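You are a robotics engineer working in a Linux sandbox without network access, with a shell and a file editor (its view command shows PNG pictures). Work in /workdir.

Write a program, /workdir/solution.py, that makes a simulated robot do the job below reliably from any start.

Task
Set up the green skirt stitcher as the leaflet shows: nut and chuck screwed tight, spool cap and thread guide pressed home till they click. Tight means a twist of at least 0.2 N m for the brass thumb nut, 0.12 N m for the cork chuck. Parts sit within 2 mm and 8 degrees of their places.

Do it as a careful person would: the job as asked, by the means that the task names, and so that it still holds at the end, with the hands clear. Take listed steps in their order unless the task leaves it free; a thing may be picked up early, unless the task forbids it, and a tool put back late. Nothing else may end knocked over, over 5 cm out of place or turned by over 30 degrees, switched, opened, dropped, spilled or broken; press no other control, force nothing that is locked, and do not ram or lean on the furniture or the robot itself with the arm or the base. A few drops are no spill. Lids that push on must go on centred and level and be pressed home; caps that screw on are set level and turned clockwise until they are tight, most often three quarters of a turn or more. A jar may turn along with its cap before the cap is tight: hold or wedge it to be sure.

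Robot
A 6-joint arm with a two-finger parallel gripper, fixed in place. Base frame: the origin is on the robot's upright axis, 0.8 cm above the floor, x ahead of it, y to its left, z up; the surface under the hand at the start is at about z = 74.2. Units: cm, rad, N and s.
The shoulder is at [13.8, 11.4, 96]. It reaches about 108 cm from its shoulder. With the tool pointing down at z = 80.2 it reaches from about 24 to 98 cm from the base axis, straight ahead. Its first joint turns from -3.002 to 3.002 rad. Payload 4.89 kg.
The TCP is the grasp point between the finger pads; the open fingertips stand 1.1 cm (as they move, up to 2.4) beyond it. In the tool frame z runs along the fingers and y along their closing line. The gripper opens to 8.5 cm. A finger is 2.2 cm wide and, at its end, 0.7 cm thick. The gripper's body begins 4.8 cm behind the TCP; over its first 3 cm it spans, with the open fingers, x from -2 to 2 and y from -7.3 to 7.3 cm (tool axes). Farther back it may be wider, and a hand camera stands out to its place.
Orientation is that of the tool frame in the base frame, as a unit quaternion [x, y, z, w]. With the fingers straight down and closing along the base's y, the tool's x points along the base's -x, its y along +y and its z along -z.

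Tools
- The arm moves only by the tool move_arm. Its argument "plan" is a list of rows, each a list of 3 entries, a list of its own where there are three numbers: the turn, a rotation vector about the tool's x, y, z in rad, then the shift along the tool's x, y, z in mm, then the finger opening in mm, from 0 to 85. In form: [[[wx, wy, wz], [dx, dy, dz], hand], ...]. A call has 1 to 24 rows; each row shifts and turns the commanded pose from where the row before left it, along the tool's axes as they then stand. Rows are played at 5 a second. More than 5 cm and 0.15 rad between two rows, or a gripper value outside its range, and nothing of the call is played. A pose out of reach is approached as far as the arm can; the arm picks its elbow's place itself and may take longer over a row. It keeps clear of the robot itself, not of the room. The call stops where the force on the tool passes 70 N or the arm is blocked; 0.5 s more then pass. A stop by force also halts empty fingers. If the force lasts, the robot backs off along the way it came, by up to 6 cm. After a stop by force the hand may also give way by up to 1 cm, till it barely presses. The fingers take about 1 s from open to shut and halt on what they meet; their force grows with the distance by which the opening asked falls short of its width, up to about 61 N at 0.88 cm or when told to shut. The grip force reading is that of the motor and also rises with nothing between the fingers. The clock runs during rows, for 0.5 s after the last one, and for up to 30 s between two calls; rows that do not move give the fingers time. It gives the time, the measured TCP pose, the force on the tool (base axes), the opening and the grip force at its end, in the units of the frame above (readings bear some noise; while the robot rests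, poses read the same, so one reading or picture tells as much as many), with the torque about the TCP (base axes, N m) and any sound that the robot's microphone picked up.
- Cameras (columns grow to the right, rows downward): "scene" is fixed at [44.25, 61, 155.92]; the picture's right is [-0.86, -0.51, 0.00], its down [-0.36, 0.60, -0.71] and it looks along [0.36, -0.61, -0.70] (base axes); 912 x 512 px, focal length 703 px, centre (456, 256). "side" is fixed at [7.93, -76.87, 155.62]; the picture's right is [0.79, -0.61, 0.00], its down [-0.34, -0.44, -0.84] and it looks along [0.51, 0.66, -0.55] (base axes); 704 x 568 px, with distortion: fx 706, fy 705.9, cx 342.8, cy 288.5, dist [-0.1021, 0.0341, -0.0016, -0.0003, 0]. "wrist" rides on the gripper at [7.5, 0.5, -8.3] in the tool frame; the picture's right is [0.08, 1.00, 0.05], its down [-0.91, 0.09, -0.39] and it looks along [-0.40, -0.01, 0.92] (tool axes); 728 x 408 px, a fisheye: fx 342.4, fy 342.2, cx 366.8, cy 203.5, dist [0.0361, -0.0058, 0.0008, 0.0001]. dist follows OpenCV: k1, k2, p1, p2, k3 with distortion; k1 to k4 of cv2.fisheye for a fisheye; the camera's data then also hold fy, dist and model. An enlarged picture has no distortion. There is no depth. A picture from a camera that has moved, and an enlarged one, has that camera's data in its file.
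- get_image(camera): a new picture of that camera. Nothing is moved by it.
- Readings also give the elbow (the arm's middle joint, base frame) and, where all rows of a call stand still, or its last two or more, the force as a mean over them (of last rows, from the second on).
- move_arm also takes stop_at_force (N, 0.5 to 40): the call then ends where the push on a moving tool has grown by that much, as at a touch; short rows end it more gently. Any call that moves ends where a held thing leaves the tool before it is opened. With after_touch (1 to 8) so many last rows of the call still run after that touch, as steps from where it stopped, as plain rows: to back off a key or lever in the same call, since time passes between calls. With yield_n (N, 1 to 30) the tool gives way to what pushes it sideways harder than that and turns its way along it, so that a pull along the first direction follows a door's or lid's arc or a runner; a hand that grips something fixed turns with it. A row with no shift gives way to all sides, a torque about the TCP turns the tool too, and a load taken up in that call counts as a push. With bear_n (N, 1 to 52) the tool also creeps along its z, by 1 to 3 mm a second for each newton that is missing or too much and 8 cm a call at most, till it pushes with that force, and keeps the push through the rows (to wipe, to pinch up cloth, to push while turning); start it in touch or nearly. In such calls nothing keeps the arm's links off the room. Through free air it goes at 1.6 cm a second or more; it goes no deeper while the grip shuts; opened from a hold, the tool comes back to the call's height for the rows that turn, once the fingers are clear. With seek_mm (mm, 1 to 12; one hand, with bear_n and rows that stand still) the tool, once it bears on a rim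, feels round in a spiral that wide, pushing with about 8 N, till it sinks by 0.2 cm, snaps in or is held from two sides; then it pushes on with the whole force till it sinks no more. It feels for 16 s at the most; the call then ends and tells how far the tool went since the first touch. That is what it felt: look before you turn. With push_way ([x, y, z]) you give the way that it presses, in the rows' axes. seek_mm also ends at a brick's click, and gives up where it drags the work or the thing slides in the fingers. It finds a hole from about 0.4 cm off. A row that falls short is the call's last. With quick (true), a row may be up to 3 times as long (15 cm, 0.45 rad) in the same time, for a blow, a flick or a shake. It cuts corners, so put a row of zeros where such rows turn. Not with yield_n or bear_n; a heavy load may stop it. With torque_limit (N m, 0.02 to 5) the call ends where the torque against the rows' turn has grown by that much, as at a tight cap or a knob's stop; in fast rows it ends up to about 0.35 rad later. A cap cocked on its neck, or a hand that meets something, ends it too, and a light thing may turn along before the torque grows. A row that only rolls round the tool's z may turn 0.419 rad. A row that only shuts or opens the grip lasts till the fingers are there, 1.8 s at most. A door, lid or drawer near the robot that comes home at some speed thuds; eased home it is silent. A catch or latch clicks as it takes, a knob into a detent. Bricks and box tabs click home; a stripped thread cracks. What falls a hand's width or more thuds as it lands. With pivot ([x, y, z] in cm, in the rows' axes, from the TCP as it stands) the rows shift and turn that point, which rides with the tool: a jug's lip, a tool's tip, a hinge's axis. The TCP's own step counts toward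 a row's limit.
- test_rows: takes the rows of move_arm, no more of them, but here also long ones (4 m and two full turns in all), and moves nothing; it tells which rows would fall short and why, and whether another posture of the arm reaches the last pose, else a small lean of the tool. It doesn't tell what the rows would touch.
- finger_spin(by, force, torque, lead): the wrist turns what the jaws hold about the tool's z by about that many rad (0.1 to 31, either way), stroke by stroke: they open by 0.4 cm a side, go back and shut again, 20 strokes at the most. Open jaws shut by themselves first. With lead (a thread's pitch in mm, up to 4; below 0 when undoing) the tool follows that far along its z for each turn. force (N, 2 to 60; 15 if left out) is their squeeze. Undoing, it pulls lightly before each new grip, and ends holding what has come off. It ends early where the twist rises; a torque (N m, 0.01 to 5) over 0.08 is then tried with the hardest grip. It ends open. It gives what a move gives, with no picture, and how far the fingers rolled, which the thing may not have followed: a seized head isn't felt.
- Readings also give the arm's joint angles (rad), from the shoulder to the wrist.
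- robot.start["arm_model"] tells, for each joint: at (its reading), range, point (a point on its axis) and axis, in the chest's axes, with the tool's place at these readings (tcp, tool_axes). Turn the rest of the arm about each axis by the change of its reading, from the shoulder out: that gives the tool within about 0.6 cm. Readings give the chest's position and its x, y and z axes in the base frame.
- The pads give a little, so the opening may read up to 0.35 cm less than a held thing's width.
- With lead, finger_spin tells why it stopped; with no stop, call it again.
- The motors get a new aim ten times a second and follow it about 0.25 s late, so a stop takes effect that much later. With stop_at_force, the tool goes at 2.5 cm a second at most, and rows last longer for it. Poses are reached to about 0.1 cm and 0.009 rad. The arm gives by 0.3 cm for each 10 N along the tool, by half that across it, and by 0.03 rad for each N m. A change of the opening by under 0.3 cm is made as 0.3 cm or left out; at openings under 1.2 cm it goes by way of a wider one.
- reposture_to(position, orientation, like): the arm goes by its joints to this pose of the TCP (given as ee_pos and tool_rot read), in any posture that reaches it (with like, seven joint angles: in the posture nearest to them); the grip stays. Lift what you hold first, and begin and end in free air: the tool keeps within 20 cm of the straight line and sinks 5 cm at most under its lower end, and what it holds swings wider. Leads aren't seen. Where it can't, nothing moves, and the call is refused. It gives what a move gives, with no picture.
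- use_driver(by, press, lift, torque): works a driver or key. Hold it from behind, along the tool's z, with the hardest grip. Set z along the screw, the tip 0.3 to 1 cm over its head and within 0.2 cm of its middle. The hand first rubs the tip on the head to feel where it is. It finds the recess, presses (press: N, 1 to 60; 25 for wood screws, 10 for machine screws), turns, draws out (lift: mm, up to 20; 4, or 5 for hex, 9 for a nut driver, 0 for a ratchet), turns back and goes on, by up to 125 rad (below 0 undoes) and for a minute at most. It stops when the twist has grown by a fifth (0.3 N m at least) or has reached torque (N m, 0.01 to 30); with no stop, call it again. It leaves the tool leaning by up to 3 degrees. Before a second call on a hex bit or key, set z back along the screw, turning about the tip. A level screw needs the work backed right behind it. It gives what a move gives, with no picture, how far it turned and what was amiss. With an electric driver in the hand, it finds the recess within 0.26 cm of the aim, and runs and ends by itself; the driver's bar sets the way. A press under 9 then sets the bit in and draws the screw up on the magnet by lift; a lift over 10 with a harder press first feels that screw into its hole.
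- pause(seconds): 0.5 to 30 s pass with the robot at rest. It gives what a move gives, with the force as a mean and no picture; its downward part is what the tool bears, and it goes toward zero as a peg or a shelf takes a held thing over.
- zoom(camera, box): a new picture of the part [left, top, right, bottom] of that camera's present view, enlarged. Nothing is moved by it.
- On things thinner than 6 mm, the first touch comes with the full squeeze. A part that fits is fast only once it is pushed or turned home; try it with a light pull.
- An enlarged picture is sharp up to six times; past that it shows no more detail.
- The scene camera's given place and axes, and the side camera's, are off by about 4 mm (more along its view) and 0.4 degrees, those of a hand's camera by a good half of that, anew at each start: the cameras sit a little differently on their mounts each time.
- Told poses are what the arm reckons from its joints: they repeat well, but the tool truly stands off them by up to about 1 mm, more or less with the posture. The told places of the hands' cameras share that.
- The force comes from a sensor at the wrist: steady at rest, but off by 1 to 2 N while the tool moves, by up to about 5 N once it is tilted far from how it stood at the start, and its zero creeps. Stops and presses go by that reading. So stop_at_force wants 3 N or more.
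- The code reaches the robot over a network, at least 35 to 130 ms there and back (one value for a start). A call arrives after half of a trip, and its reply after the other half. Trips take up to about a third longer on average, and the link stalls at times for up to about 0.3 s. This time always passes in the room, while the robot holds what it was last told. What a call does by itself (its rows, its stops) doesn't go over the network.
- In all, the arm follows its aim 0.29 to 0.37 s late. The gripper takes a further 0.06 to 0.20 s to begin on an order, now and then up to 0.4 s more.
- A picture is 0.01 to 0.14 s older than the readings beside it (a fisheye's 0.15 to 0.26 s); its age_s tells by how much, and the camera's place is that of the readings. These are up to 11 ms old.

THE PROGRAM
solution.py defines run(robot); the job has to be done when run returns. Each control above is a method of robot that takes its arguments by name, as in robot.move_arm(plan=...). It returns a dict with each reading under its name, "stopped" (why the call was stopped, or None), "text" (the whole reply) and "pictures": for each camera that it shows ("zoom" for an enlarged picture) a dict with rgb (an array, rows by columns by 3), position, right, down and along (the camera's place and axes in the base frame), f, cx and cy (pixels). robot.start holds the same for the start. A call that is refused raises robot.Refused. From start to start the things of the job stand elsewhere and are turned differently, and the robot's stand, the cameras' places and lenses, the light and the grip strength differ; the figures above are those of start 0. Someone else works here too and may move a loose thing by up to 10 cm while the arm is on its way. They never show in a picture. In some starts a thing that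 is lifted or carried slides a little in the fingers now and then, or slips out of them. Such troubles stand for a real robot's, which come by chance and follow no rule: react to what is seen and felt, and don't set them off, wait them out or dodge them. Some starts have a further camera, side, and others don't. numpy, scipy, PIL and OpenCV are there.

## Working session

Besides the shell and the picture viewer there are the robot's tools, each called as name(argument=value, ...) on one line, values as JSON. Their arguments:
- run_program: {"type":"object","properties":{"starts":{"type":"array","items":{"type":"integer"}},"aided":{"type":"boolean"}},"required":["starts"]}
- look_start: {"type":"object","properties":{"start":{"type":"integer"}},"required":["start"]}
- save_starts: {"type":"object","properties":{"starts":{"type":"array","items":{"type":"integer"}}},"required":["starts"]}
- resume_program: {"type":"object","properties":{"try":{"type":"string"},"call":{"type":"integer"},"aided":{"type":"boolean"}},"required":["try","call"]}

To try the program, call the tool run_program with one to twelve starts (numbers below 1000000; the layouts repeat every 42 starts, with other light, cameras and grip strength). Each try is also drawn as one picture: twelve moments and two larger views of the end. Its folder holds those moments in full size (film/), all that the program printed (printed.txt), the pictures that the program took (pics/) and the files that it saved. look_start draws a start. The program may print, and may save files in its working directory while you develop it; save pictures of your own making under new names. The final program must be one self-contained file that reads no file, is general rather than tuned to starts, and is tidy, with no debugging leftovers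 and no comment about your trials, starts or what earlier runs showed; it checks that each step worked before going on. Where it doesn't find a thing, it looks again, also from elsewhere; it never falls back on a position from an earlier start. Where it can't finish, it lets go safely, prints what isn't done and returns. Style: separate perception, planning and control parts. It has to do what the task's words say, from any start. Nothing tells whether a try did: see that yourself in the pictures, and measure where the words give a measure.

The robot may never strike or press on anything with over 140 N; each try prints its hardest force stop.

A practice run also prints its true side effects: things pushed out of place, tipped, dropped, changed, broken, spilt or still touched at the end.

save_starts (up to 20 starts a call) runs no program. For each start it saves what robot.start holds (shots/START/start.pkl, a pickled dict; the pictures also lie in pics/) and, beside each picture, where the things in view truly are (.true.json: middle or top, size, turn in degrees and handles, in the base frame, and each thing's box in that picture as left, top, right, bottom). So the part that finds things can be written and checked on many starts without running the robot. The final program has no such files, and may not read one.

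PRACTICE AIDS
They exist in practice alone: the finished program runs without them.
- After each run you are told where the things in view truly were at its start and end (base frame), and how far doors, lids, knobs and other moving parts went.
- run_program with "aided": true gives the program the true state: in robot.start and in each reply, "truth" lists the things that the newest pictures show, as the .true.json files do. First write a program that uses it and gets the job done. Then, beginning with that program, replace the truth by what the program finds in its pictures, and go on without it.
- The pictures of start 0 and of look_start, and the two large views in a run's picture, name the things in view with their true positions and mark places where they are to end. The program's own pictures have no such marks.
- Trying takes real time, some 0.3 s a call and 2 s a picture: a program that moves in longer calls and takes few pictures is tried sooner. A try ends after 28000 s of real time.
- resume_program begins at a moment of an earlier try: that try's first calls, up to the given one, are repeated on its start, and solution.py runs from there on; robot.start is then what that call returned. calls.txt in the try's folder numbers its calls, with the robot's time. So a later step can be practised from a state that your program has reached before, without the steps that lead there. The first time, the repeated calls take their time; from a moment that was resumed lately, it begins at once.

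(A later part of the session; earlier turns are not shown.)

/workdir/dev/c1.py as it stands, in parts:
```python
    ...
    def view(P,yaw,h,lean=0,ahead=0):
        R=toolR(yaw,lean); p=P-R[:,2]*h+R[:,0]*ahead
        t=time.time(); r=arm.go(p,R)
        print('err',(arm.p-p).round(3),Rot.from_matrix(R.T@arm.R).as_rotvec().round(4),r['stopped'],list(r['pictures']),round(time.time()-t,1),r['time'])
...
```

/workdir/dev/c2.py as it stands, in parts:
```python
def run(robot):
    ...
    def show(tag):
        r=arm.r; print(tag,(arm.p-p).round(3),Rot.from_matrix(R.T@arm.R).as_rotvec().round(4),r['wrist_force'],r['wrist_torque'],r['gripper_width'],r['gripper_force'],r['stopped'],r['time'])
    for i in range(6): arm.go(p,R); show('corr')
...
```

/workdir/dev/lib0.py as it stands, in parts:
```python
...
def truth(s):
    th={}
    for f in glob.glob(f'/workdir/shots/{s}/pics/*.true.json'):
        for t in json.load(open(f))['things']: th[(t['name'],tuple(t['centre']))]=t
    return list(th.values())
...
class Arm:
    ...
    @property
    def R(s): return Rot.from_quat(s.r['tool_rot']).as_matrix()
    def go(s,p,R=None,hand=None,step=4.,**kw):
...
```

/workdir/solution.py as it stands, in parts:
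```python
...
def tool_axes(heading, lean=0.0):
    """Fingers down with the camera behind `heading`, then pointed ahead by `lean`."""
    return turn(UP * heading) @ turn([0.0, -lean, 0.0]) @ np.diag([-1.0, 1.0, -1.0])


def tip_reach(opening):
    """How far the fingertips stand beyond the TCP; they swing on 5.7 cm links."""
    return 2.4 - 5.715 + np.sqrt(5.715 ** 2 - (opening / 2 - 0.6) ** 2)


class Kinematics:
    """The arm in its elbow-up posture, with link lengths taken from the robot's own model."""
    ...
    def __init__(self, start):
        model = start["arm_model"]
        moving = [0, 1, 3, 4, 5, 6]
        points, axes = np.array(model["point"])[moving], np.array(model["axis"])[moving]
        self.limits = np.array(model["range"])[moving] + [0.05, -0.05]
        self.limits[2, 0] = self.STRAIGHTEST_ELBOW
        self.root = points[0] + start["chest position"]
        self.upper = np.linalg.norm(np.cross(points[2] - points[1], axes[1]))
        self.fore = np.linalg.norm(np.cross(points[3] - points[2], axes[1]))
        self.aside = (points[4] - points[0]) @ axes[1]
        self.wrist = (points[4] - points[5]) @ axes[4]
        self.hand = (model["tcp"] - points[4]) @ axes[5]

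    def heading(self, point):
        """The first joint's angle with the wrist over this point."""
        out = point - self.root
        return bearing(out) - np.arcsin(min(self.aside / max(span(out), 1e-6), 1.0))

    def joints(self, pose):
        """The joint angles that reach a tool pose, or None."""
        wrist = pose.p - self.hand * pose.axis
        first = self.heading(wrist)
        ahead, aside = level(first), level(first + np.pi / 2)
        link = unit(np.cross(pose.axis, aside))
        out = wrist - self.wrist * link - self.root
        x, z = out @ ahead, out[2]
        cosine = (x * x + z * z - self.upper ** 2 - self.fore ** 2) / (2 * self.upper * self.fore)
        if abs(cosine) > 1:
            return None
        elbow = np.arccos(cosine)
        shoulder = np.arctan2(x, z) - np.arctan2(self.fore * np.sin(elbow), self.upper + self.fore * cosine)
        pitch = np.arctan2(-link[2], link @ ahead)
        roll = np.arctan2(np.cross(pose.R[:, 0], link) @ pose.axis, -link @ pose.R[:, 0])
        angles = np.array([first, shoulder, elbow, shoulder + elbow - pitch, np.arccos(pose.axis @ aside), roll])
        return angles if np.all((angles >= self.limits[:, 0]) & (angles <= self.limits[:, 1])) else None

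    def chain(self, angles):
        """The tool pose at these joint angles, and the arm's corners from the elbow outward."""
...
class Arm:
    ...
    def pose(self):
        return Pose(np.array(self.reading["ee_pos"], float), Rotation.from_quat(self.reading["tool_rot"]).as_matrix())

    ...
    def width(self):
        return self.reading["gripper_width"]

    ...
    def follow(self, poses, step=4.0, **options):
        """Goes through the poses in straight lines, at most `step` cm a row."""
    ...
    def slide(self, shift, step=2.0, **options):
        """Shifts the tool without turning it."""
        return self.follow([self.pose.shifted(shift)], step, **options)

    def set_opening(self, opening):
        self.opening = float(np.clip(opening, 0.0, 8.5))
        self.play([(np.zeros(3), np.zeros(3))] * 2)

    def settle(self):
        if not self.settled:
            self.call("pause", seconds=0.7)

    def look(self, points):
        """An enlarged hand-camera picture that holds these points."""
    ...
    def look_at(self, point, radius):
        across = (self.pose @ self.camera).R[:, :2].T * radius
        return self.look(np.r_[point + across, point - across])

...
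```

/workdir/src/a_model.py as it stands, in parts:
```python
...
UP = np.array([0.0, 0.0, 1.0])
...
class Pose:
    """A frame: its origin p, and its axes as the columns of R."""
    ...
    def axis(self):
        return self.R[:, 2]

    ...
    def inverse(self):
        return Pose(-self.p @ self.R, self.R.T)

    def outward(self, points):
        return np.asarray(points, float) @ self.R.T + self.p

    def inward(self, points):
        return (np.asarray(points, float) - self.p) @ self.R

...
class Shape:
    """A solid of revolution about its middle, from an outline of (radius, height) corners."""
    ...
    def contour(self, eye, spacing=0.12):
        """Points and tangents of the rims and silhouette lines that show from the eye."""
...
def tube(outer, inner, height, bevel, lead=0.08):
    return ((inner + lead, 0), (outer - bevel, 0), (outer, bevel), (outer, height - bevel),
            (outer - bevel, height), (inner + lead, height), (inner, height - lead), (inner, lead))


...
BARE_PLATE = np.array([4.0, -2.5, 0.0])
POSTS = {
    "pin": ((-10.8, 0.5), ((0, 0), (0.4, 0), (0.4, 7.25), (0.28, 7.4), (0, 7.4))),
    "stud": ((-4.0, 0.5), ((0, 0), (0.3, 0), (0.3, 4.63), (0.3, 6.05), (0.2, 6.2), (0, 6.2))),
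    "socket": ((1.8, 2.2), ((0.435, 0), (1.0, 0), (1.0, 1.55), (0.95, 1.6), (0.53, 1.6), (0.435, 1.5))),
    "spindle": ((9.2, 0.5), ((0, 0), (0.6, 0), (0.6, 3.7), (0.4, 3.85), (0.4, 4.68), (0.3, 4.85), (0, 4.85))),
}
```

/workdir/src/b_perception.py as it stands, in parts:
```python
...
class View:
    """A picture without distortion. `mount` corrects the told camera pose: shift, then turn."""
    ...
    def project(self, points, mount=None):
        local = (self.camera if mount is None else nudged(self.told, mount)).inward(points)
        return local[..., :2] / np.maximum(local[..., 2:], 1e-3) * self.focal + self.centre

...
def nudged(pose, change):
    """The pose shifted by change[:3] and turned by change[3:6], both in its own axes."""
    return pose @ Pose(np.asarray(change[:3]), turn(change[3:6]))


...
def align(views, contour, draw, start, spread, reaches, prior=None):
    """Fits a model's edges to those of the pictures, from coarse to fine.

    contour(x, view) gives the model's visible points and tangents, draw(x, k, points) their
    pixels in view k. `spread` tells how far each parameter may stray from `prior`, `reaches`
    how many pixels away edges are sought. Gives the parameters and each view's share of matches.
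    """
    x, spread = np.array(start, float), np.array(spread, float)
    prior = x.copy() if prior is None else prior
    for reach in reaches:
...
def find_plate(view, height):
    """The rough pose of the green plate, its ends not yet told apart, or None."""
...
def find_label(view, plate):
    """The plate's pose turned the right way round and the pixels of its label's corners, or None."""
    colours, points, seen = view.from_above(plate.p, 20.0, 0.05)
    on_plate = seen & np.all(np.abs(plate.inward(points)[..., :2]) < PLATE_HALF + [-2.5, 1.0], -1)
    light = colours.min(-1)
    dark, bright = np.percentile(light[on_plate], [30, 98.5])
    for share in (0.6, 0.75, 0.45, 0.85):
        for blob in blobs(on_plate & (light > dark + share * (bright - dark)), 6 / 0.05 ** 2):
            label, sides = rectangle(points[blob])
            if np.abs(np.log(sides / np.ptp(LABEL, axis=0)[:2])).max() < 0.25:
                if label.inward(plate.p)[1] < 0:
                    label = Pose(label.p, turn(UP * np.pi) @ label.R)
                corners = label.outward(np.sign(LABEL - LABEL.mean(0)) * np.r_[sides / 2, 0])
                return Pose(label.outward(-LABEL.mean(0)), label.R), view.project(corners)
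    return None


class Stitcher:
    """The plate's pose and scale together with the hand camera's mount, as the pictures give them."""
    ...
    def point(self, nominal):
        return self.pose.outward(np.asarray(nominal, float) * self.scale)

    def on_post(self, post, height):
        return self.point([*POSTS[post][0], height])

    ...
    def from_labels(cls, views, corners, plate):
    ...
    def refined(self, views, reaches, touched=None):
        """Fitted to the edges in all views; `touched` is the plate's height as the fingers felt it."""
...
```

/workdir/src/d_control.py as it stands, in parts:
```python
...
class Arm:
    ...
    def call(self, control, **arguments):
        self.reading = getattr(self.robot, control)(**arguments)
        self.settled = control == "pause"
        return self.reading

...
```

View /workdir/v/t.png

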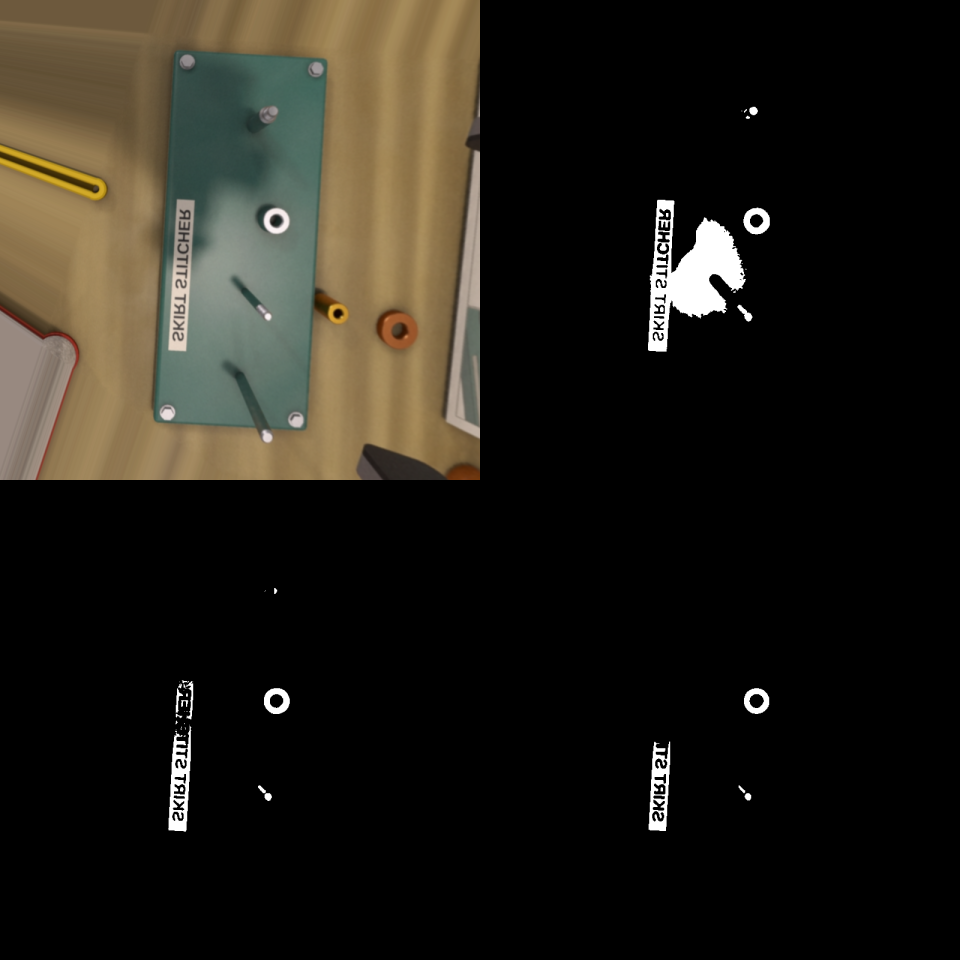

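View /workdir/v/survey5.png

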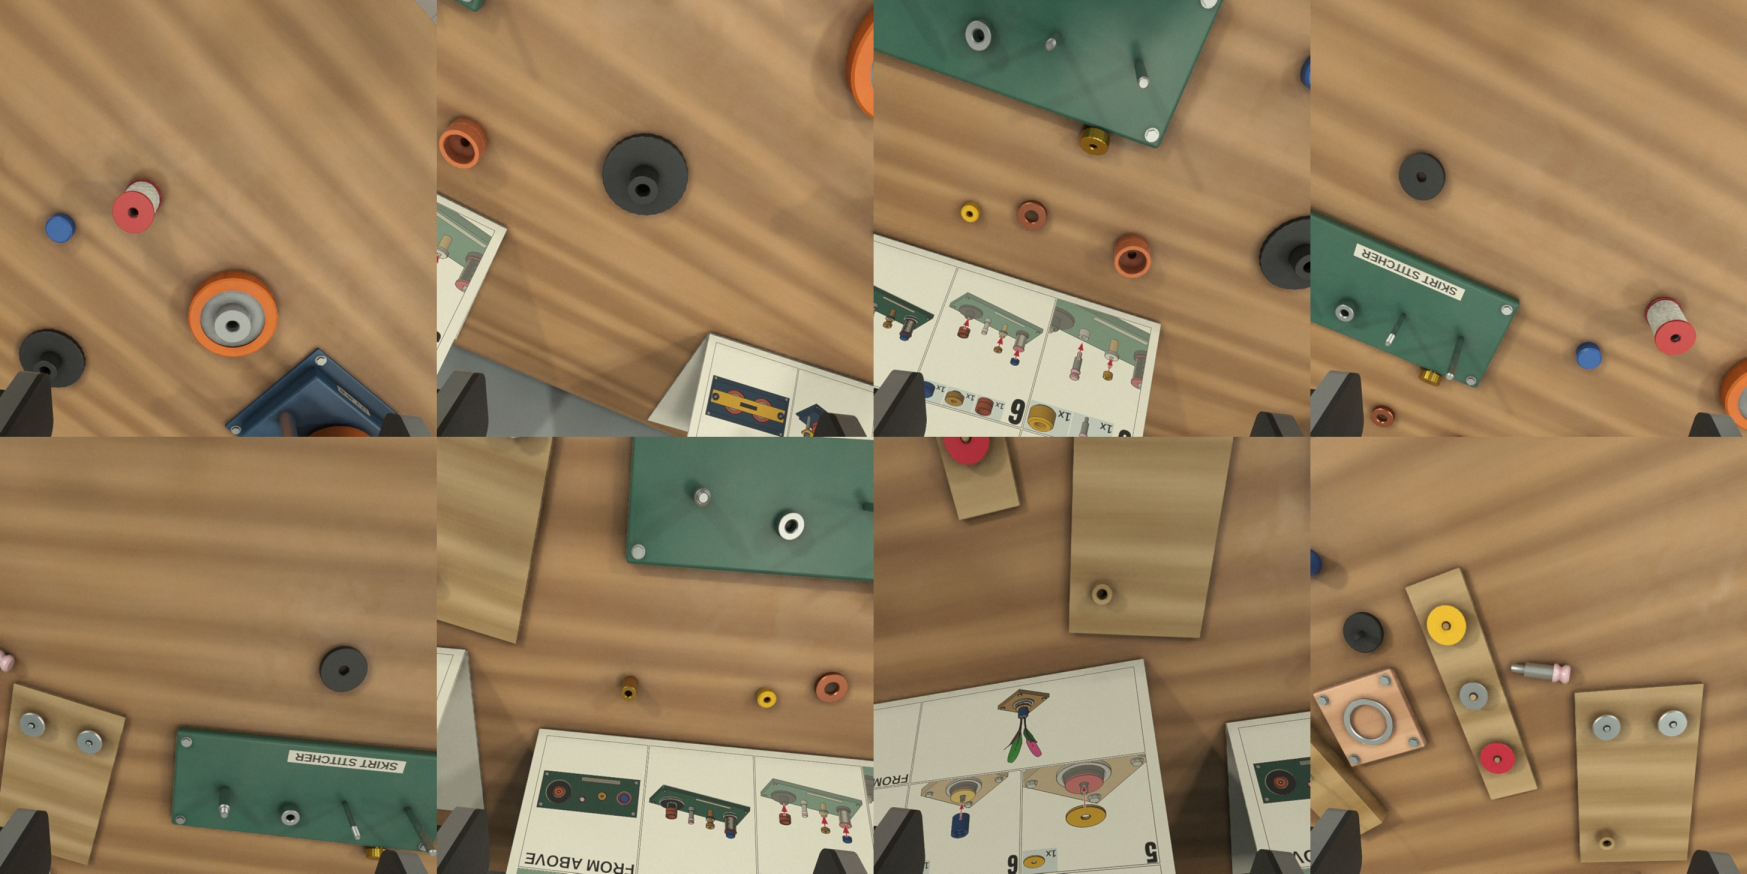

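View /workdir/v/close5.png

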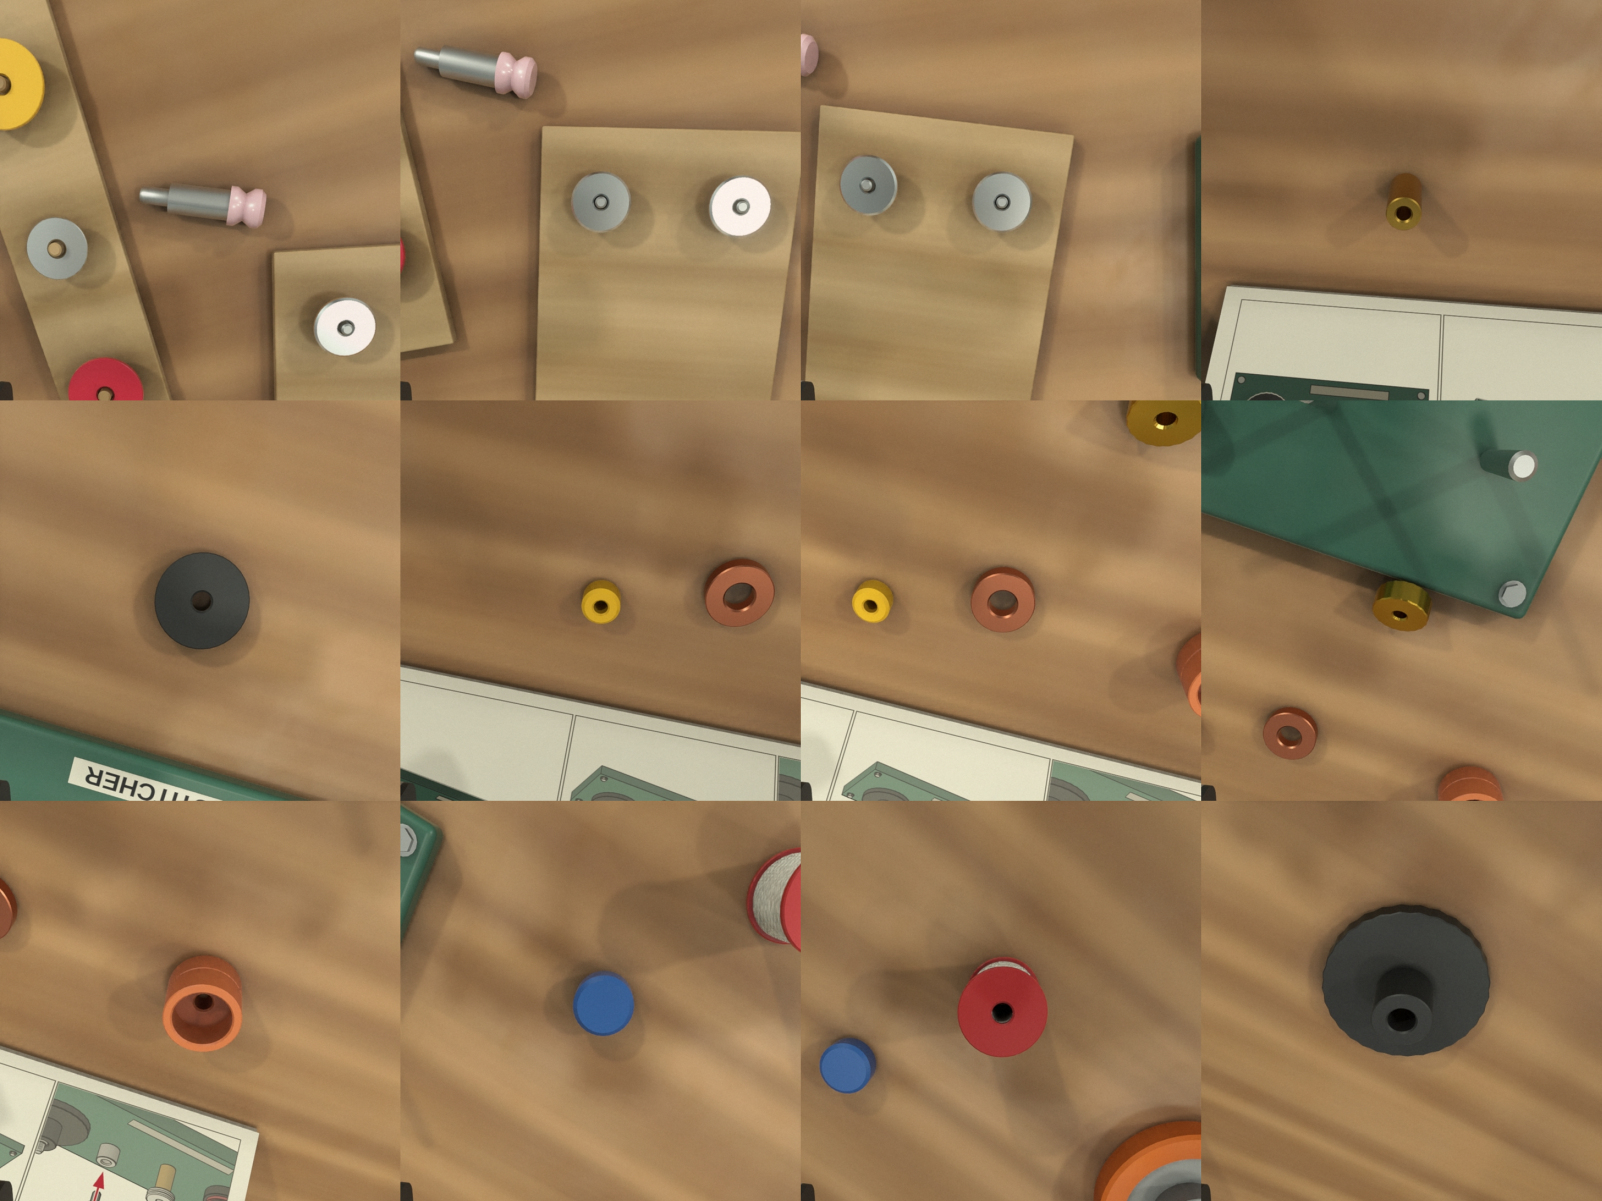

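```bash
cd /workdir && python - <<'E'
import re
p='src/b_perception.py'; s=open(p).read()
s=s.replace("""    light = colours.min(-1)
""","""    light = 1.5 * colours[..., 0] - colours[..., 1]
""").replace("for share in (0.6, 0.75, 0.45, 0.85):","for share in (0.5, 0.6, 0.4, 0.7, 0.3, 0.8):")
s+='''

# ------------------------------------------------------------------------------- the parts

def fitted(part, views, spread, reaches):
    """The part fitted to the pictures' edges, and its share of matches in each.

    `spread` tells how far it may shift along its x, y and z and tilt about its x and y.
    """
    def posed(x):
        return nudged(part.pose, np.r_[x, 0.0])

    x, matches = align(views, lambda x, view: part.shape.contour(posed(x).inward(view.camera.p)),
                       lambda x, k, points: views[k].project(posed(x).outward(points)), np.zeros(5), spread, reaches)
    return replace(part, pose=posed(x)), matches
'''
open(p,'w').write(s)
p='src/a_model.py'; s=open(p).read()
s+='''

@dataclass(frozen=True)
class Kind:
    """A kind of part. `band` is the (radius, lowest, highest) of the face that the pads hold."""
    name: str
    outline: tuple
    band: tuple
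    reversible: bool = False


RING = Kind("bronze ring", tube(1.5, 0.64, 0.8, 0.05), (1.5, 0.0, 0.8), True)
PILLAR = Kind("brass pillar", tube(0.8, 0.333, 3.0, 0.05), (0.8, 0.0, 3.0), True)
SEAT = Kind("spool seat", tube(2.2, 0.44, 1.0, 0.05), (2.2, 0.0, 1.0), True)
DISC = Kind("tension disc", tube(1.4, 0.333, 0.4, 0.1, 0.06), (1.4, 0.0, 0.4), True)
BUFFER = Kind("tension buffer", tube(0.9, 0.333, 1.2, 0.15), (0.9, 0.0, 1.2), True)
WHEEL = Kind("hand wheel", ((0.71, 0), (3.97, 0), (3.97, 0.8), (1.39, 0.8), (1.39, 2.95), (1.34, 3.0), (0.71, 3.0),
                            (0.63, 2.92), (0.63, 0.08)), (1.39, 0.8, 3.0))
SPOOL = Kind("thread spool", ((0.52, 0), (1.9, 0), (1.9, 0.35), (1.7, 0.35), (1.7, 5.15), (1.9, 5.15), (1.9, 5.5),
                              (0.52, 5.5), (0.44, 5.42), (0.44, 0.08)), (1.9, 0.0, 5.5), True)
GUIDE = Kind("thread guide", ((0, 0), (0.3, 0), (0.4, 0.1), (0.4, 1.4), (0.7, 1.4), (0.7, 4.2), (0.9, 4.2), (0.9, 4.5),
                              (0.63, 4.9), (0.9, 5.3), (0.9, 5.6), (0.7, 5.8), (0, 5.8)), (0.7, 1.4, 4.2))
CHUCK = Kind("cork chuck", ((0.51, 0), (1.75, 0), (1.8, 0.05), (1.8, 2.65), (1.75, 2.7), (1.38, 2.7), (1.38, 1.23),
                            (0.435, 1.23), (0.435, 0.08)), (1.8, 0.0, 2.7))
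NUT = Kind("brass thumb nut", ((0.41, 0), (0.77, 0), (0.77, 0.55), (1.33, 0.55), (1.33, 1.45), (1.28, 1.5),
                               (0.41, 1.5), (0.33, 1.42), (0.33, 0.08)), (1.33, 0.55, 1.5))
CAP = Kind("spool cap", ((0.51, 0), (1.35, 0), (1.4, 0.05), (1.4, 1.3), (1.2, 1.5), (0, 1.5), (0, 0.95), (0.43, 0.95),
                         (0.43, 0.08)), (1.4, 0.0, 1.3))


@dataclass(frozen=True, eq=False)
class Part:
    """A part somewhere; its pose has the origin at its middle and z along its axis."""
    kind: Kind
    shape: Shape
    pose: Pose

    @property
    def foot(self):
        return self.pose.p - self.pose.axis * self.shape.height / 2
'''
open(p,'w').write(s)
E
cat > dev/x1.py <<'E'

import pickle,builtins
LOG=open('log.txt','w')
np.set_printoptions(suppress=True,linewidth=200)
def print(*a): builtins.print(*a,file=LOG,flush=True)
def run(robot):
    arm=Arm(robot); kin=Kinematics(robot.start)
    def rd(tag):
        r=arm.reading; print(tag,'t',r['time'],'p',np.round(r['ee_pos'],2),'F',r['wrist_force'],'T',r['wrist_torque'],'w',r['gripper_width'],'gf',r['gripper_force'],'stop',r['stopped'],{k:v for k,v in r.items() if k not in('time','ee_pos','tool_rot','wrist_force','wrist_torque','gripper_width','gripper_force','stopped','text','truth','pictures','joint angles','elbow','chest position','chest axes')})
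    def go(pose):
        a,b=kin.joints(arm.pose),kin.joints(pose)
        n=int(np.abs(b-a).max()/0.4)+1
        arm.follow([kin.chain(a+(b-a)*(i+1)/n)[0] for i in range(n)])
    plate=find_plate(View(robot.start['pictures']['scene']),76.4)
    h=kin.heading(plate.p); views=[]; corners=[]
    rim=np.array([[sx*17,sy*8,0] for sx in(-1,1) for sy in(-1,1)])
    P=plate.p+UP*22
    for y in (0,1.6,-1.6):
        go(Pose(P,tool_axes(h+y))); v=arm.look(plate.outward(rim))
        if y==0: plate=find_plate(v,76.4)
        plate2,c=find_label(v,plate); views.append(v); corners.append(c)
    st=Stitcher.from_labels(views,corners,plate2)
    st,m=st.refined(views,(8,5,3,2))
    arm.opening=2.0
    go(Pose(st.point(BARE_PLATE)+UP*13,tool_axes(st.values[3]+np.pi/2)))
    arm.slide(-UP*8.5); ok=arm.slide(-UP*3.6,0.16,stop_at_force=4)
    touched=arm.pose.p[2]-tip_reach(arm.width); rd('touch')
    arm.slide(UP*11); arm.opening=8.5
    st,m=st.refined(views,(3,2),touched); arm.mount=st.mount
    for name in POSTS:
        H=Stitcher.POST_SHAPES[name].height
        for y in ((0,) if name!='stud' else (0,2.0,-2.0)):
            go(Pose(st.on_post(name,12),tool_axes(h+y))); views.append(arm.look_at(st.on_post(name,H/2),6))
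    st,m=st.refined(views,(10,6,3,2),touched); print(list(st.values),m.round(2)); arm.mount=st.mount
    s=st.scale; truth=list(robot.start['truth']); pickle.dump(dict(values=st.values,truth=truth),open('log.pkl','wb'))
    cruise=st.table+15
    for kind,post,seat,tip in [(RING,'spindle',0,.15),(PILLAR,'stud',0,1.2),(SEAT,'pin',0,.15),(WHEEL,'spindle',.8,1.3),(DISC,'stud',3,-.1),(SPOOL,'pin',1,4.0),(DISC,'stud',3.4,-.1),(BUFFER,'stud',3.8,.2),(NUT,'stud',5.0,.3)]:
        t=[t for t in truth if t['name']==kind.name][0]; truth.remove(t); print('==',t)
        part=Part(kind,Shape(kind.outline,s),Pose(np.array(t['centre']),np.eye(3)))
        w=2*kind.band[0]*s; arm.opening=w+1.6
        R=tool_axes(kin.heading(part.pose.p))
        go(Pose(np.r_[part.pose.p[:2],cruise],R)); v1=arm.look_at(part.pose.p,6)
        arm.follow([Pose(part.foot+UP*(part.shape.height+3.2),R)],2); v2=arm.look_at(part.pose.p,5)
        part,m=fitted(part,[v1,v2],[.3,.3,.05,.001,.001],(10,6,3,2)); print('fit',part.pose.p.round(2),part.foot[2]-st.table,m)
        arm.follow([Pose(part.foot+UP*(tip*s+tip_reach(w)),R)],1); rd('down')
        arm.set_opening(w-.5); arm.settle(); rd('grip')
        hold=arm.pose.inverse()@part.pose; print('hold',hold.p.round(2))
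        arm.slide(UP*(cruise+2-arm.pose.p[2])); rd('lift')
        H=Stitcher.POST_SHAPES[post].height
        R=tool_axes(st.values[3]+np.pi/2)
        def tool(hh): return Pose(st.on_post(post,hh)+UP*part.shape.height/2-R@hold.p,R)
        go(Pose(np.r_[tool(0).p[:2],max(cruise+2,tool(H+2).p[2])],R)); arm.follow([tool(H+1.0)],1)
        arm.settle(); held=replace(part,pose=arm.pose@hold); v=arm.look_at(held.foot,4+part.shape.height/2)
        f,m=fitted(held,[v],[.1,.1,.05,.02,.02],(10,6,3,2)); h2=arm.pose.inverse()@f.pose; print('inhand',h2.p.round(2),h2.axis.round(3),m)
        err=f.foot-st.on_post(post,H+1); print('err',err.round(2))
        arm.slide(-err-UP*.7*s,.3); rd('trim')
        depth=(H+.3-seat)*s+(0.1 if kind not in(SEAT,DISC) else -0.7 if kind is SEAT else -.2)
        arm.slide(-UP*depth,max(.2,depth/24+.001),stop_at_force=6); rd('insert'); print('foot',(arm.pose@h2).p[2]-part.shape.height/2-st.on_post(post,seat)[2])
        if kind is NUT: break
        arm.set_opening(w+1.2); rd('open'); arm.slide(UP*(cruise-arm.pose.p[2])); arm.look_at(st.on_post(post,seat),6)
        print([t for t in robot.get_image(camera='wrist')['truth'] if t['name']==kind.name], st.on_post(post,seat).round(2))
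E
cat > mk.sh <<'E'
#!/bin/bash
cd /workdir; cat src/[a-e]_*.py "$@" > solution.py
E
chmod +x mk.sh; ./mk.sh dev/x1.py; python -c "
import sys; sys.path.insert(0,'dev')
from lib0 import *
for s in (3,9,10,11,14,15,16,19):
    print(s,[ (t['name'].split()[-1],round(np.hypot(t['centre'][0]-6,t['centre'][1]))) for t in truth(s)[:12]])"
```

```text
3 [('seat', 74), ('spool', 56), ('pillar', 94), ('disc', 75), ('disc', 79), ('buffer', 84), ('ring', 77), ('wheel', 71), ('cap', 46), ('nut', 60), ('guide', 76), ('chuck', 72)]
9 [('seat', 54), ('spool', 78), ('pillar', 46), ('disc', 55), ('disc', 54), ('buffer', 84), ('ring', 61), ('wheel', 91), ('cap', 88), ('nut', 50), ('guide', 72), ('chuck', 82)]
10 [('seat', 68), ('spool', 82), ('pillar', 86), ('disc', 59), ('disc', 60), ('buffer', 67), ('ring', 87), ('wheel', 69), ('cap', 92), ('nut', 65), ('guide', 77), ('chuck', 92)]
11 [('seat', 92), ('spool', 64), ('pillar', 67), ('disc', 61), ('disc', 59), ('buffer', 42), ('ring', 63), ('wheel', 87), ('cap', 85), ('nut', 77), ('guide', 82), ('chuck', 53)]
14 [('seat', 90), ('spool', 74), ('pillar', 67), ('disc', 52), ('disc', 53), ('buffer', 81), ('ring', 84), ('wheel', 83), ('cap', 63), ('nut', 78), ('guide', 84), ('chuck', 96)]
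15 [('seat', 76), ('spool', 65), ('pillar', 48), ('disc', 55), ('disc', 57), ('buffer', 81), ('ring', 51), ('wheel', 79), ('cap', 76), ('nut', 84), ('guide', 60), ('chuck', 55)]
16 [('seat', 76), ('spool', 82), ('pillar', 83), ('disc', 57), ('disc', 57), ('buffer', 83), ('ring', 87), ('wheel', 78), ('cap', 86), ('nut', 83), ('guide', 84), ('chuck', 54)]
19 [('seat', 62), ('spool', 69), ('pillar', 75), ('disc', 51), ('disc', 54), ('buffer', 60), ('ring', 77), ('wheel', 85), ('cap', 80), ('nut', 54), ('guide', 76), ('chuck', 85)]
```

run_program(starts=[19], aided=true)

```text
start 19: the program ran to its end; ended at 314 s after 217 calls; force stops 0; side effects: stitcher nut is still touched; picture: runs/008_start19/film.png
truly, at the start (base frame, cm): spool seat middle [52.9, 40.7, 74.8], turned 89.0 degrees; thread spool middle [57.7, 45.8, 77.0], turned 154.0 degrees; brass pillar middle [80.2, 7.6, 75.8], turned -77.0 degrees; tension disc middle [56.7, -6.2, 76.3], turned 105.0 degrees; tension disc middle [59.0, -12.1, 76.3], turned -88.0 degrees; tension buffer middle [65.9, -7.1, 75.7], turned -55.0 degrees; bronze ring middle [82.3, 12.6, 74.7], turned 166.0 degrees; hand wheel middle [85.7, 28.2, 75.8], turned -175.0 degrees; spool cap middle [79.0, 33.7, 75.1], turned -23.0 degrees; brass thumb nut middle [59.6, 9.2, 75.1], turned -11.0 degrees; thread guide middle [79.9, 17.4, 75.1], turned 25.0 degrees; cork chuck middle [73.3, 51.6, 75.7], turned 79.0 degrees; green plume middle [57.7, -44.2, 81.0], turned -79.0 degrees; green plume middle [63.5, -43.0, 81.0], turned -79.0 degrees; pink plume middle [51.9, -45.4, 81.0], turned -79.0 degrees; red disc middle [56.7, -24.4, 76.2], turned 70.0 degrees
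truly, at the end (base frame, cm): spool seat middle [70.2, 29.3, 76.4], turned 53.0 degrees; thread spool middle [70.2, 29.4, 79.6], turned 116.0 degrees; brass pillar middle [69.4, 22.8, 77.4], turned -81.0 degrees; tension disc middle [69.4, 22.8, 79.0], turned 120.0 degrees; tension disc middle [69.3, 22.8, 79.4], turned -70.0 degrees; tension buffer middle [69.3, 22.8, 80.2], turned -43.0 degrees; bronze ring middle [67.6, 10.0, 76.3], turned 159.0 degrees; hand wheel middle [67.6, 10.0, 78.2], turned 167.0 degrees; spool cap middle [79.0, 33.7, 75.1], turned -23.0 degrees; brass thumb nut middle [69.3, 22.8, 82.0], turned -15.0 degrees; thread guide middle [79.9, 17.4, 75.1], turned 25.0 degrees; cork chuck middle [73.3, 51.6, 75.7], turned 79.0 degrees; parts board middle [64.7, -6.5, 75.6], turned -69.0 degrees; leaflet middle [101.6, 14.5, 87.4], turned -97.0 degrees; orange wheel middle [67.0, 58.5, 76.1], turned -149.0 degrees
```

```bash
cd /workdir && cut -c1-230 runs/008_start19/log.txt | grep -v '^down\|^open\|^lift\|^trim' ; tail -3 runs/008_start19/calls.txt | cut -c1-200
```

```text
touch t 26.5 p [65.32 15.3  78.27] F [-0.7, -0.3, 0.3] T [0.03, -0.08, 0.02] w 2.04 gf 0.1 stop stopped in row 11: the force on the tool changed by as much as was asked; the commanded pose now lies on the row's line, as far along 
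[np.float64(68.24206637810472), np.float64(19.007076089114037), np.float64(75.88545481986375), np.float64(-1.7066478833651324), np.float64(0.9782355635083676), np.float64(0.11574338430560173), np.float64(0.19760886325804936), np.f
== {'name': 'bronze ring', 'centre': [82.3, 12.6, 74.7], 'size': [2.9, 2.9, 0.8], 'yaw': 166.0, 'tilt': 0, 'foot_top_z': [74.3, 75.1]}
fit [82.21 12.62 74.73] 0.02265977863001467 [0.8020454  0.70183052]
grip t 67.0 p [82.15 12.6  76.84] F [-0.1, -0.6, 0.5] T [0.08, -0.02, 0.02] w 2.84 gf 35.3 stop None {'mean force': [-0.14, -0.57, 0.59]}
hold [-0.05  0.02  2.11]
inhand [-0.08  0.03  2.15] [-0.006 -0.002 -1.   ] [0.72648159]
err [ 0.04  0.07 -0.05]
insert t 81.3 p [67.43 10.06 78.43] F [-0.5, -0.4, 0.1] T [0.06, -0.08, 0.02] w 2.84 gf 35.1 stop None {"joints allow a turn about the tool's z of": [2.967, -3.142]}
foot 0.006412386669495618
[{'name': 'bronze ring', 'centre': [67.6, 10.0, 76.3], 'size': [2.9, 2.9, 0.8], 'yaw': 159.0, 'tilt': 0, 'foot_top_z': [75.9, 76.7]}] [67.51 10.02 75.89]
== {'name': 'brass pillar', 'centre': [80.2, 7.6, 75.8], 'size': [1.6, 1.6, 2.9], 'yaw': -77.0, 'tilt': 0, 'foot_top_z': [74.3, 77.3]}
fit [80.08  7.64 75.82] 0.0315249659163328 [0.82264123 0.68731441]
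grip t 96.1 p [80.07  7.63 77.88] F [-0.7, -0.1, 0.2] T [0.0, -0.1, 0.01] w 1.52 gf 43.1 stop None {'mean force': [-0.8, 0.07, 0.19]}
hold [-0.01  0.01  2.06]
inhand [0.04 0.04 2.09] [-0.    -0.003 -1.   ] [0.70145947]
err [-0.02  0.05 -0.04]
insert t 109.8 p [69.35 22.81 79.45] F [-0.4, -0.9, 1.1] T [0.13, -0.04, 0.02] w 1.52 gf 42.8 stop None {"joints allow a turn about the tool's z of": [2.793, -3.316]}
foot 0.0031997324992403264
[{'name': 'brass pillar', 'centre': [69.4, 22.8, 77.4], 'size': [1.6, 1.6, 2.9], 'yaw': -81.0, 'tilt': 0, 'foot_top_z': [75.9, 78.8]}] [69.26 22.82 75.89]
== {'name': 'spool seat', 'centre': [52.9, 40.7, 74.8], 'size': [4.3, 4.3, 1.0], 'yaw': 89.0, 'tilt': 0, 'foot_top_z': [74.3, 75.3]}
fit [52.83 40.73 74.82] 0.007153540237297307 [0.81122636 0.76956854]
grip t 125.7 p [52.84 40.68 76.67] F [-0.1, 0.3, 0.5] T [-0.03, -0.01, 0.02] w 4.28 gf 42.8 stop None {'mean force': [-0.08, 0.39, 0.5]}
hold [-0.02  0.04  1.85]
inhand [-0.02  0.02  1.92] [-0.     0.003 -1.   ] [0.76144213]
err [-0.04  0.08 -0.06]
insert t 139.7 p [70.09 29.35 79.05] F [-0.3, -0.3, 0.2] T [0.04, -0.05, 0.01] w 4.28 gf 41.6 stop None {"joints allow a turn about the tool's z of": [2.618, -3.316]}
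foot 0.751645042468482
[{'name': 'spool seat', 'centre': [70.2, 29.4, 76.4], 'size': [4.3, 4.3, 1.0], 'yaw': 53.0, 'tilt': 0, 'foot_top_z': [75.9, 76.9]}] [70.16 29.41 75.89]
== {'name': 'hand wheel', 'centre': [85.7, 28.2, 75.8], 'size': [7.8, 7.8, 2.9], 'yaw': -175.0, 'tilt': 0, 'foot_top_z': [74.3, 77.3]}
fit [85.6  28.22 75.82] 0.030015294973964046 [0.59800668 0.54363363]
grip t 155.3 p [85.57 28.24 78.01] F [-0.6, -0.2, 0.9] T [0.05, -0.08, 0.02] w 2.72 gf 42.8 stop None {'mean force': [-0.4, -0.27, 0.85]}
hold [-0.03 -0.03  2.19]
inhand [-0.04  0.05  2.23] [ 0.002  0.001 -1.   ] [0.56530848]
err [ 0.02  0.1  -0.01]
insert t 169.7 p [67.53 10.04 80.4 ] F [-1.0, -0.4, 4.6] T [0.03, -0.02, 0.0] w 2.72 gf 42.5 stop None {"joints allow a turn about the tool's z of": [2.967, -3.142]}
foot 0.02975324422908443
[{'name': 'hand wheel', 'centre': [67.6, 10.0, 78.2], 'size': [7.8, 7.8, 2.9], 'yaw': 167.0, 'tilt': 0, 'foot_top_z': [76.7, 79.6]}] [67.51 10.02 76.67]
== {'name': 'tension disc', 'centre': [56.7, -6.2, 76.3], 'size': [2.7, 2.7, 0.4], 'yaw': 105.0, 'tilt': 0, 'foot_top_z': [76.1, 76.5]}
fit [56.63 -6.18 76.31] 1.7986588676449458 [0.67864128 0.6665269 ]
grip t 184.5 p [56.54 -6.24 78.4 ] F [-0.2, 0.0, 0.7] T [0.03, -0.03, 0.02] w 2.72 gf 42.5 stop None {'mean force': [-0.13, -0.1, 0.63]}
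hold [-0.07  0.08  2.09]
inhand [-0.06  0.03  2.12] [-0.007  0.002 -1.   ] [0.75753333]
err [-0.04 -0.13 -0.02]
insert t 197.8 p [69.22 22.8  81.41] F [-1.0, -0.7, 0.6] T [0.08, -0.09, 0.01] w 2.72 gf 41.4 stop None {"joints allow a turn about the tool's z of": [2.793, -3.316]}
foot 0.27244957875940656
[{'name': 'tension disc', 'centre': [69.4, 22.8, 79.0], 'size': [2.7, 2.7, 0.4], 'yaw': 121.0, 'tilt': 0, 'foot_top_z': [78.8, 79.2]}, {'name': 'tension disc', 'centre': [59.0, -12.1, 76.3], 'size': [2.7, 2.7, 0.4], 'yaw': -88.0, 
== {'name': 'thread spool', 'centre': [57.7, 45.8, 77.0], 'size': [3.7, 3.7, 5.4], 'yaw': 154.0, 'tilt': 0, 'foot_top_z': [74.3, 79.7]}
fit [57.64 45.76 76.98] -0.02915413475408002 [0.75807895 0.6300321 ]
grip t 213.1 p [57.64 45.8  80.51] F [-0.9, -0.5, 0.5] T [0.07, -0.11, 0.02] w 3.68 gf 35.3 stop None {'mean force': [-0.83, -0.31, 0.54]}
hold [ 0.03 -0.06  3.53]
inhand [ 0.08 -0.01  3.52] [ 0.     0.008 -1.   ] [0.62178999]
err [ 0.03 -0.03 -0.04]
insert t 227.8 p [70.26 29.41 83.07] F [-0.9, -0.6, 2.7] T [0.05, -0.1, 0.03] w 3.68 gf 35.7 stop None {"joints allow a turn about the tool's z of": [2.618, -3.316]}
foot -0.0031080381792349954
[{'name': 'thread spool', 'centre': [70.2, 29.4, 79.6], 'size': [3.7, 3.7, 5.4], 'yaw': 116.0, 'tilt': 0, 'foot_top_z': [76.9, 82.3]}] [70.16 29.41 76.86]
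== {'name': 'tension disc', 'centre': [59.0, -12.1, 76.3], 'size': [2.7, 2.7, 0.4], 'yaw': -88.0, 'tilt': 0, 'foot_top_z': [76.1, 76.5]}
fit [ 58.9  -12.04  76.29] 1.7764457535841274 [0.66251467 0.6774152 ]
grip t 243.6 p [ 58.95 -12.02  78.37] F [-0.2, -0.7, 0.8] T [0.11, -0.05, 0.0] w 2.72 gf 44.5 stop None {'mean force': [-0.26, -0.56, 0.85]}
hold [ 0.04 -0.03  2.08]
inhand [-0.    0.03  2.08] [-0.009 -0.003 -1.   ] [0.76988834]
err [0.01 0.08 0.02]
insert t 258.5 p [69.3  22.77 81.72] F [-0.3, -0.2, 0.5] T [0.04, -0.04, 0.03] w 2.72 gf 44.2 stop None {"joints allow a turn about the tool's z of": [2.793, -3.316]}
foot 0.23212135978673132
[{'name': 'tension disc', 'centre': [69.4, 22.8, 79.0], 'size': [2.7, 2.7, 0.4], 'yaw': 121.0, 'tilt': 0, 'foot_top_z': [78.8, 79.2]}, {'name': 'tension disc', 'centre': [69.3, 22.8, 79.4], 'size': [2.7, 2.7, 0.4], 'yaw': -69.0, '
== {'name': 'tension buffer', 'centre': [65.9, -7.1, 75.7], 'size': [1.8, 1.8, 1.2], 'yaw': -55.0, 'tilt': 0, 'foot_top_z': [75.1, 76.3]}
fit [65.78 -7.07 75.71] 0.8047757162857749 [0.78799939 0.71020207]
grip t 274.2 p [65.83 -7.12 77.73] F [-0.5, -0.8, 0.5] T [0.11, -0.06, 0.0] w 1.56 gf 29.3 stop None {'mean force': [-0.43, -0.69, 0.49]}
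hold [0.06 0.04 2.02]
inhand [ 0.02 -0.01  2.05] [-0.003 -0.    -1.   ] [0.43783957]
err [ 0.   -0.1   0.03]
insert t 288.3 p [69.26 22.79 82.19] F [-0.7, -0.5, 3.4] T [0.05, -0.04, 0.0] w 1.76 gf 41.0 stop None {"joints allow a turn about the tool's z of": [2.793, -3.316]}
foot -0.05378612369123914
[{'name': 'tension buffer', 'centre': [69.3, 22.8, 80.2], 'size': [1.8, 1.8, 1.2], 'yaw': -43.0, 'tilt': 0, 'foot_top_z': [79.6, 80.8]}] [69.26 22.82 79.6 ]
== {'name': 'brass thumb nut', 'centre': [59.6, 9.2, 75.1], 'size': [2.6, 2.6, 1.5], 'yaw': -11.0, 'tilt': 0, 'foot_top_z': [74.3, 75.8]}
fit [59.46  9.28 75.13] 0.07362287522720123 [0.67710771 0.69885353]
grip t 303.4 p [59.53  9.23 77.03] F [0.2, 0.0, -0.1] T [0.01, 0.04, 0.0] w 2.6 gf 43.1 stop None {'mean force': [0.22, 0.0, 0.1]}
hold [0.09 0.04 1.9 ]
inhand [0.06 0.03 1.93] [-0.014  0.002 -1.   ] [0.72923393]
err [ 0.05 -0.01 -0.02]
insert t 313.9 p [69.29 22.78 84.01] F [-0.4, -0.3, 0.4] T [0.12, -0.08, 0.01] w 2.6 gf 42.5 stop stopped in row 6: the force on the tool changed by as much as was asked; the commanded pose now lies on the row's line, as far along
foot 0.5721374388772205
215 310.7 s zoom
216 312.1 s move_arm
217 313.9 s move_arm
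```

```bash
cd /workdir && cat > dev/xh.py <<'E'

import pickle,builtins
LOG=open('log.txt','w')
np.set_printoptions(suppress=True,linewidth=200)
def print(*a): builtins.print(*a,file=LOG,flush=True)
def setup(robot):
    global arm,kin
    arm=Arm.__new__(Arm); arm.robot=robot; arm.reading=robot.start; arm.opening=min(arm.width,8.5); arm.settled=False; arm.mount=np.zeros(6)
    arm.lens=robot.get_image(camera='wrist')['pictures']['wrist']; arm.camera=arm.pose.inverse()@View(arm.lens).told
    try: kin=Kinematics(robot.start)
    except Exception as e: print('no kin',e)
def rd(tag):
    r=arm.reading; print(tag,'t',r['time'],'p',np.round(r['ee_pos'],2),'j6',r['joint angles'][-1],'F',r['wrist_force'],'T',r['wrist_torque'],'w',r['gripper_width'],'gf',r['gripper_force'],'stop',(r['stopped'] or '')[:110],{k:v for k,v in r.items() if k not in('time','ee_pos','tool_rot','wrist_force','wrist_torque','gripper_width','gripper_force','stopped','text','truth','pictures','joint angles','elbow','chest position','chest axes','arm_model',"joints allow a turn about the tool's z of")})
def go(pose):
    a,b=kin.joints(arm.pose),kin.joints(pose)
    n=int(np.abs(b-a).max()/0.4)+1
    arm.follow([kin.chain(a+(b-a)*(i+1)/n)[0] for i in range(n)])
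def tr(name): print('   TRUE',[(t['centre'],t['yaw'],t['tilt'],t['foot_top_z']) for t in arm.robot.get_image(camera='wrist')['truth'] if t['name']==name])
E
cat > dev/x2.py <<'E'
def run(robot):
    setup(robot); arm.opening=2.1; rd('start'); tr(NUT.name)
    for i in range(10):
        arm.call('finger_spin',by=3.0,lead=1.5,torque=0.25,force=20); rd('spin'); tr(NUT.name)
        if i==0: print(arm.reading['text'])
    print(arm.reading['text'])
E
./mk.sh dev/xh.py dev/x2.py; grep -n zoom runs/008_start19/calls.txt | tail -8
```

```text
179:179 262.6 s zoom
183:183 266.3 s zoom
186:186 269.5 s zoom
194:194 283.5 s zoom
200:200 292.6 s zoom
204:204 295.9 s zoom
207:207 299.1 s zoom
215:215 310.7 s zoom
```

resume_program(try="008_start19", call=217, aided=true)

```text
start 19: the program ran to its end; ended at 539 s after 22 calls; force stops 0; side effects: the hand isn't clear of stitcher nut; picture: runs/009_start19/film.png
truly, at the start (base frame, cm): spool seat middle [52.9, 40.7, 74.8], turned 89.0 degrees; thread spool middle [57.7, 45.8, 77.0], turned 154.0 degrees; brass pillar middle [80.2, 7.6, 75.8], turned -77.0 degrees; tension disc middle [56.7, -6.2, 76.3], turned 105.0 degrees; tension disc middle [59.0, -12.1, 76.3], turned -88.0 degrees; tension buffer middle [65.9, -7.1, 75.7], turned -55.0 degrees; bronze ring middle [82.3, 12.6, 74.7], turned 166.0 degrees; hand wheel middle [85.7, 28.2, 75.8], turned -175.0 degrees; spool cap middle [79.0, 33.7, 75.1], turned -23.0 degrees; brass thumb nut middle [59.6, 9.2, 75.1], turned -11.0 degrees; thread guide middle [79.9, 17.4, 75.1], turned 25.0 degrees; cork chuck middle [73.3, 51.6, 75.7], turned 79.0 degrees; green plume middle [57.7, -44.2, 81.0], turned -79.0 degrees; green plume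 middle [63.5, -43.0, 81.0], turned -79.0 degrees; pink plume middle [51.9, -45.4, 81.0], turned -79.0 degrees; red disc middle [56.7, -24.4, 76.2], turned 70.0 degrees
truly, at the end (base frame, cm): spool seat middle [70.2, 29.3, 76.4], turned 53.0 degrees; thread spool middle [70.2, 29.4, 79.6], turned 116.0 degrees; brass pillar middle [69.4, 22.8, 77.4], turned -81.0 degrees; tension disc middle [69.4, 22.8, 79.0], turned 120.0 degrees; tension disc middle [69.3, 22.8, 79.4], turned -70.0 degrees; tension buffer middle [69.3, 22.8, 80.2], turned -43.0 degrees; bronze ring middle [67.6, 10.0, 76.3], turned 159.0 degrees; hand wheel middle [67.6, 10.0, 78.2], turned 167.0 degrees; spool cap middle [79.0, 33.7, 75.1], turned -23.0 degrees; brass thumb nut middle [69.3, 22.8, 81.6], turned 60.0 degrees; thread guide middle [79.9, 17.4, 75.1], turned 25.0 degrees; cork chuck middle [73.3, 51.6, 75.7], turned 79.0 degrees; parts board middle [64.7, -6.5, 75.6], turned -69.0 degrees; leaflet middle [101.6, 14.5, 87.4], turned -97.0 degrees; orange wheel middle [67.0, 58.5, 76.1], turned -149.0 degrees
```

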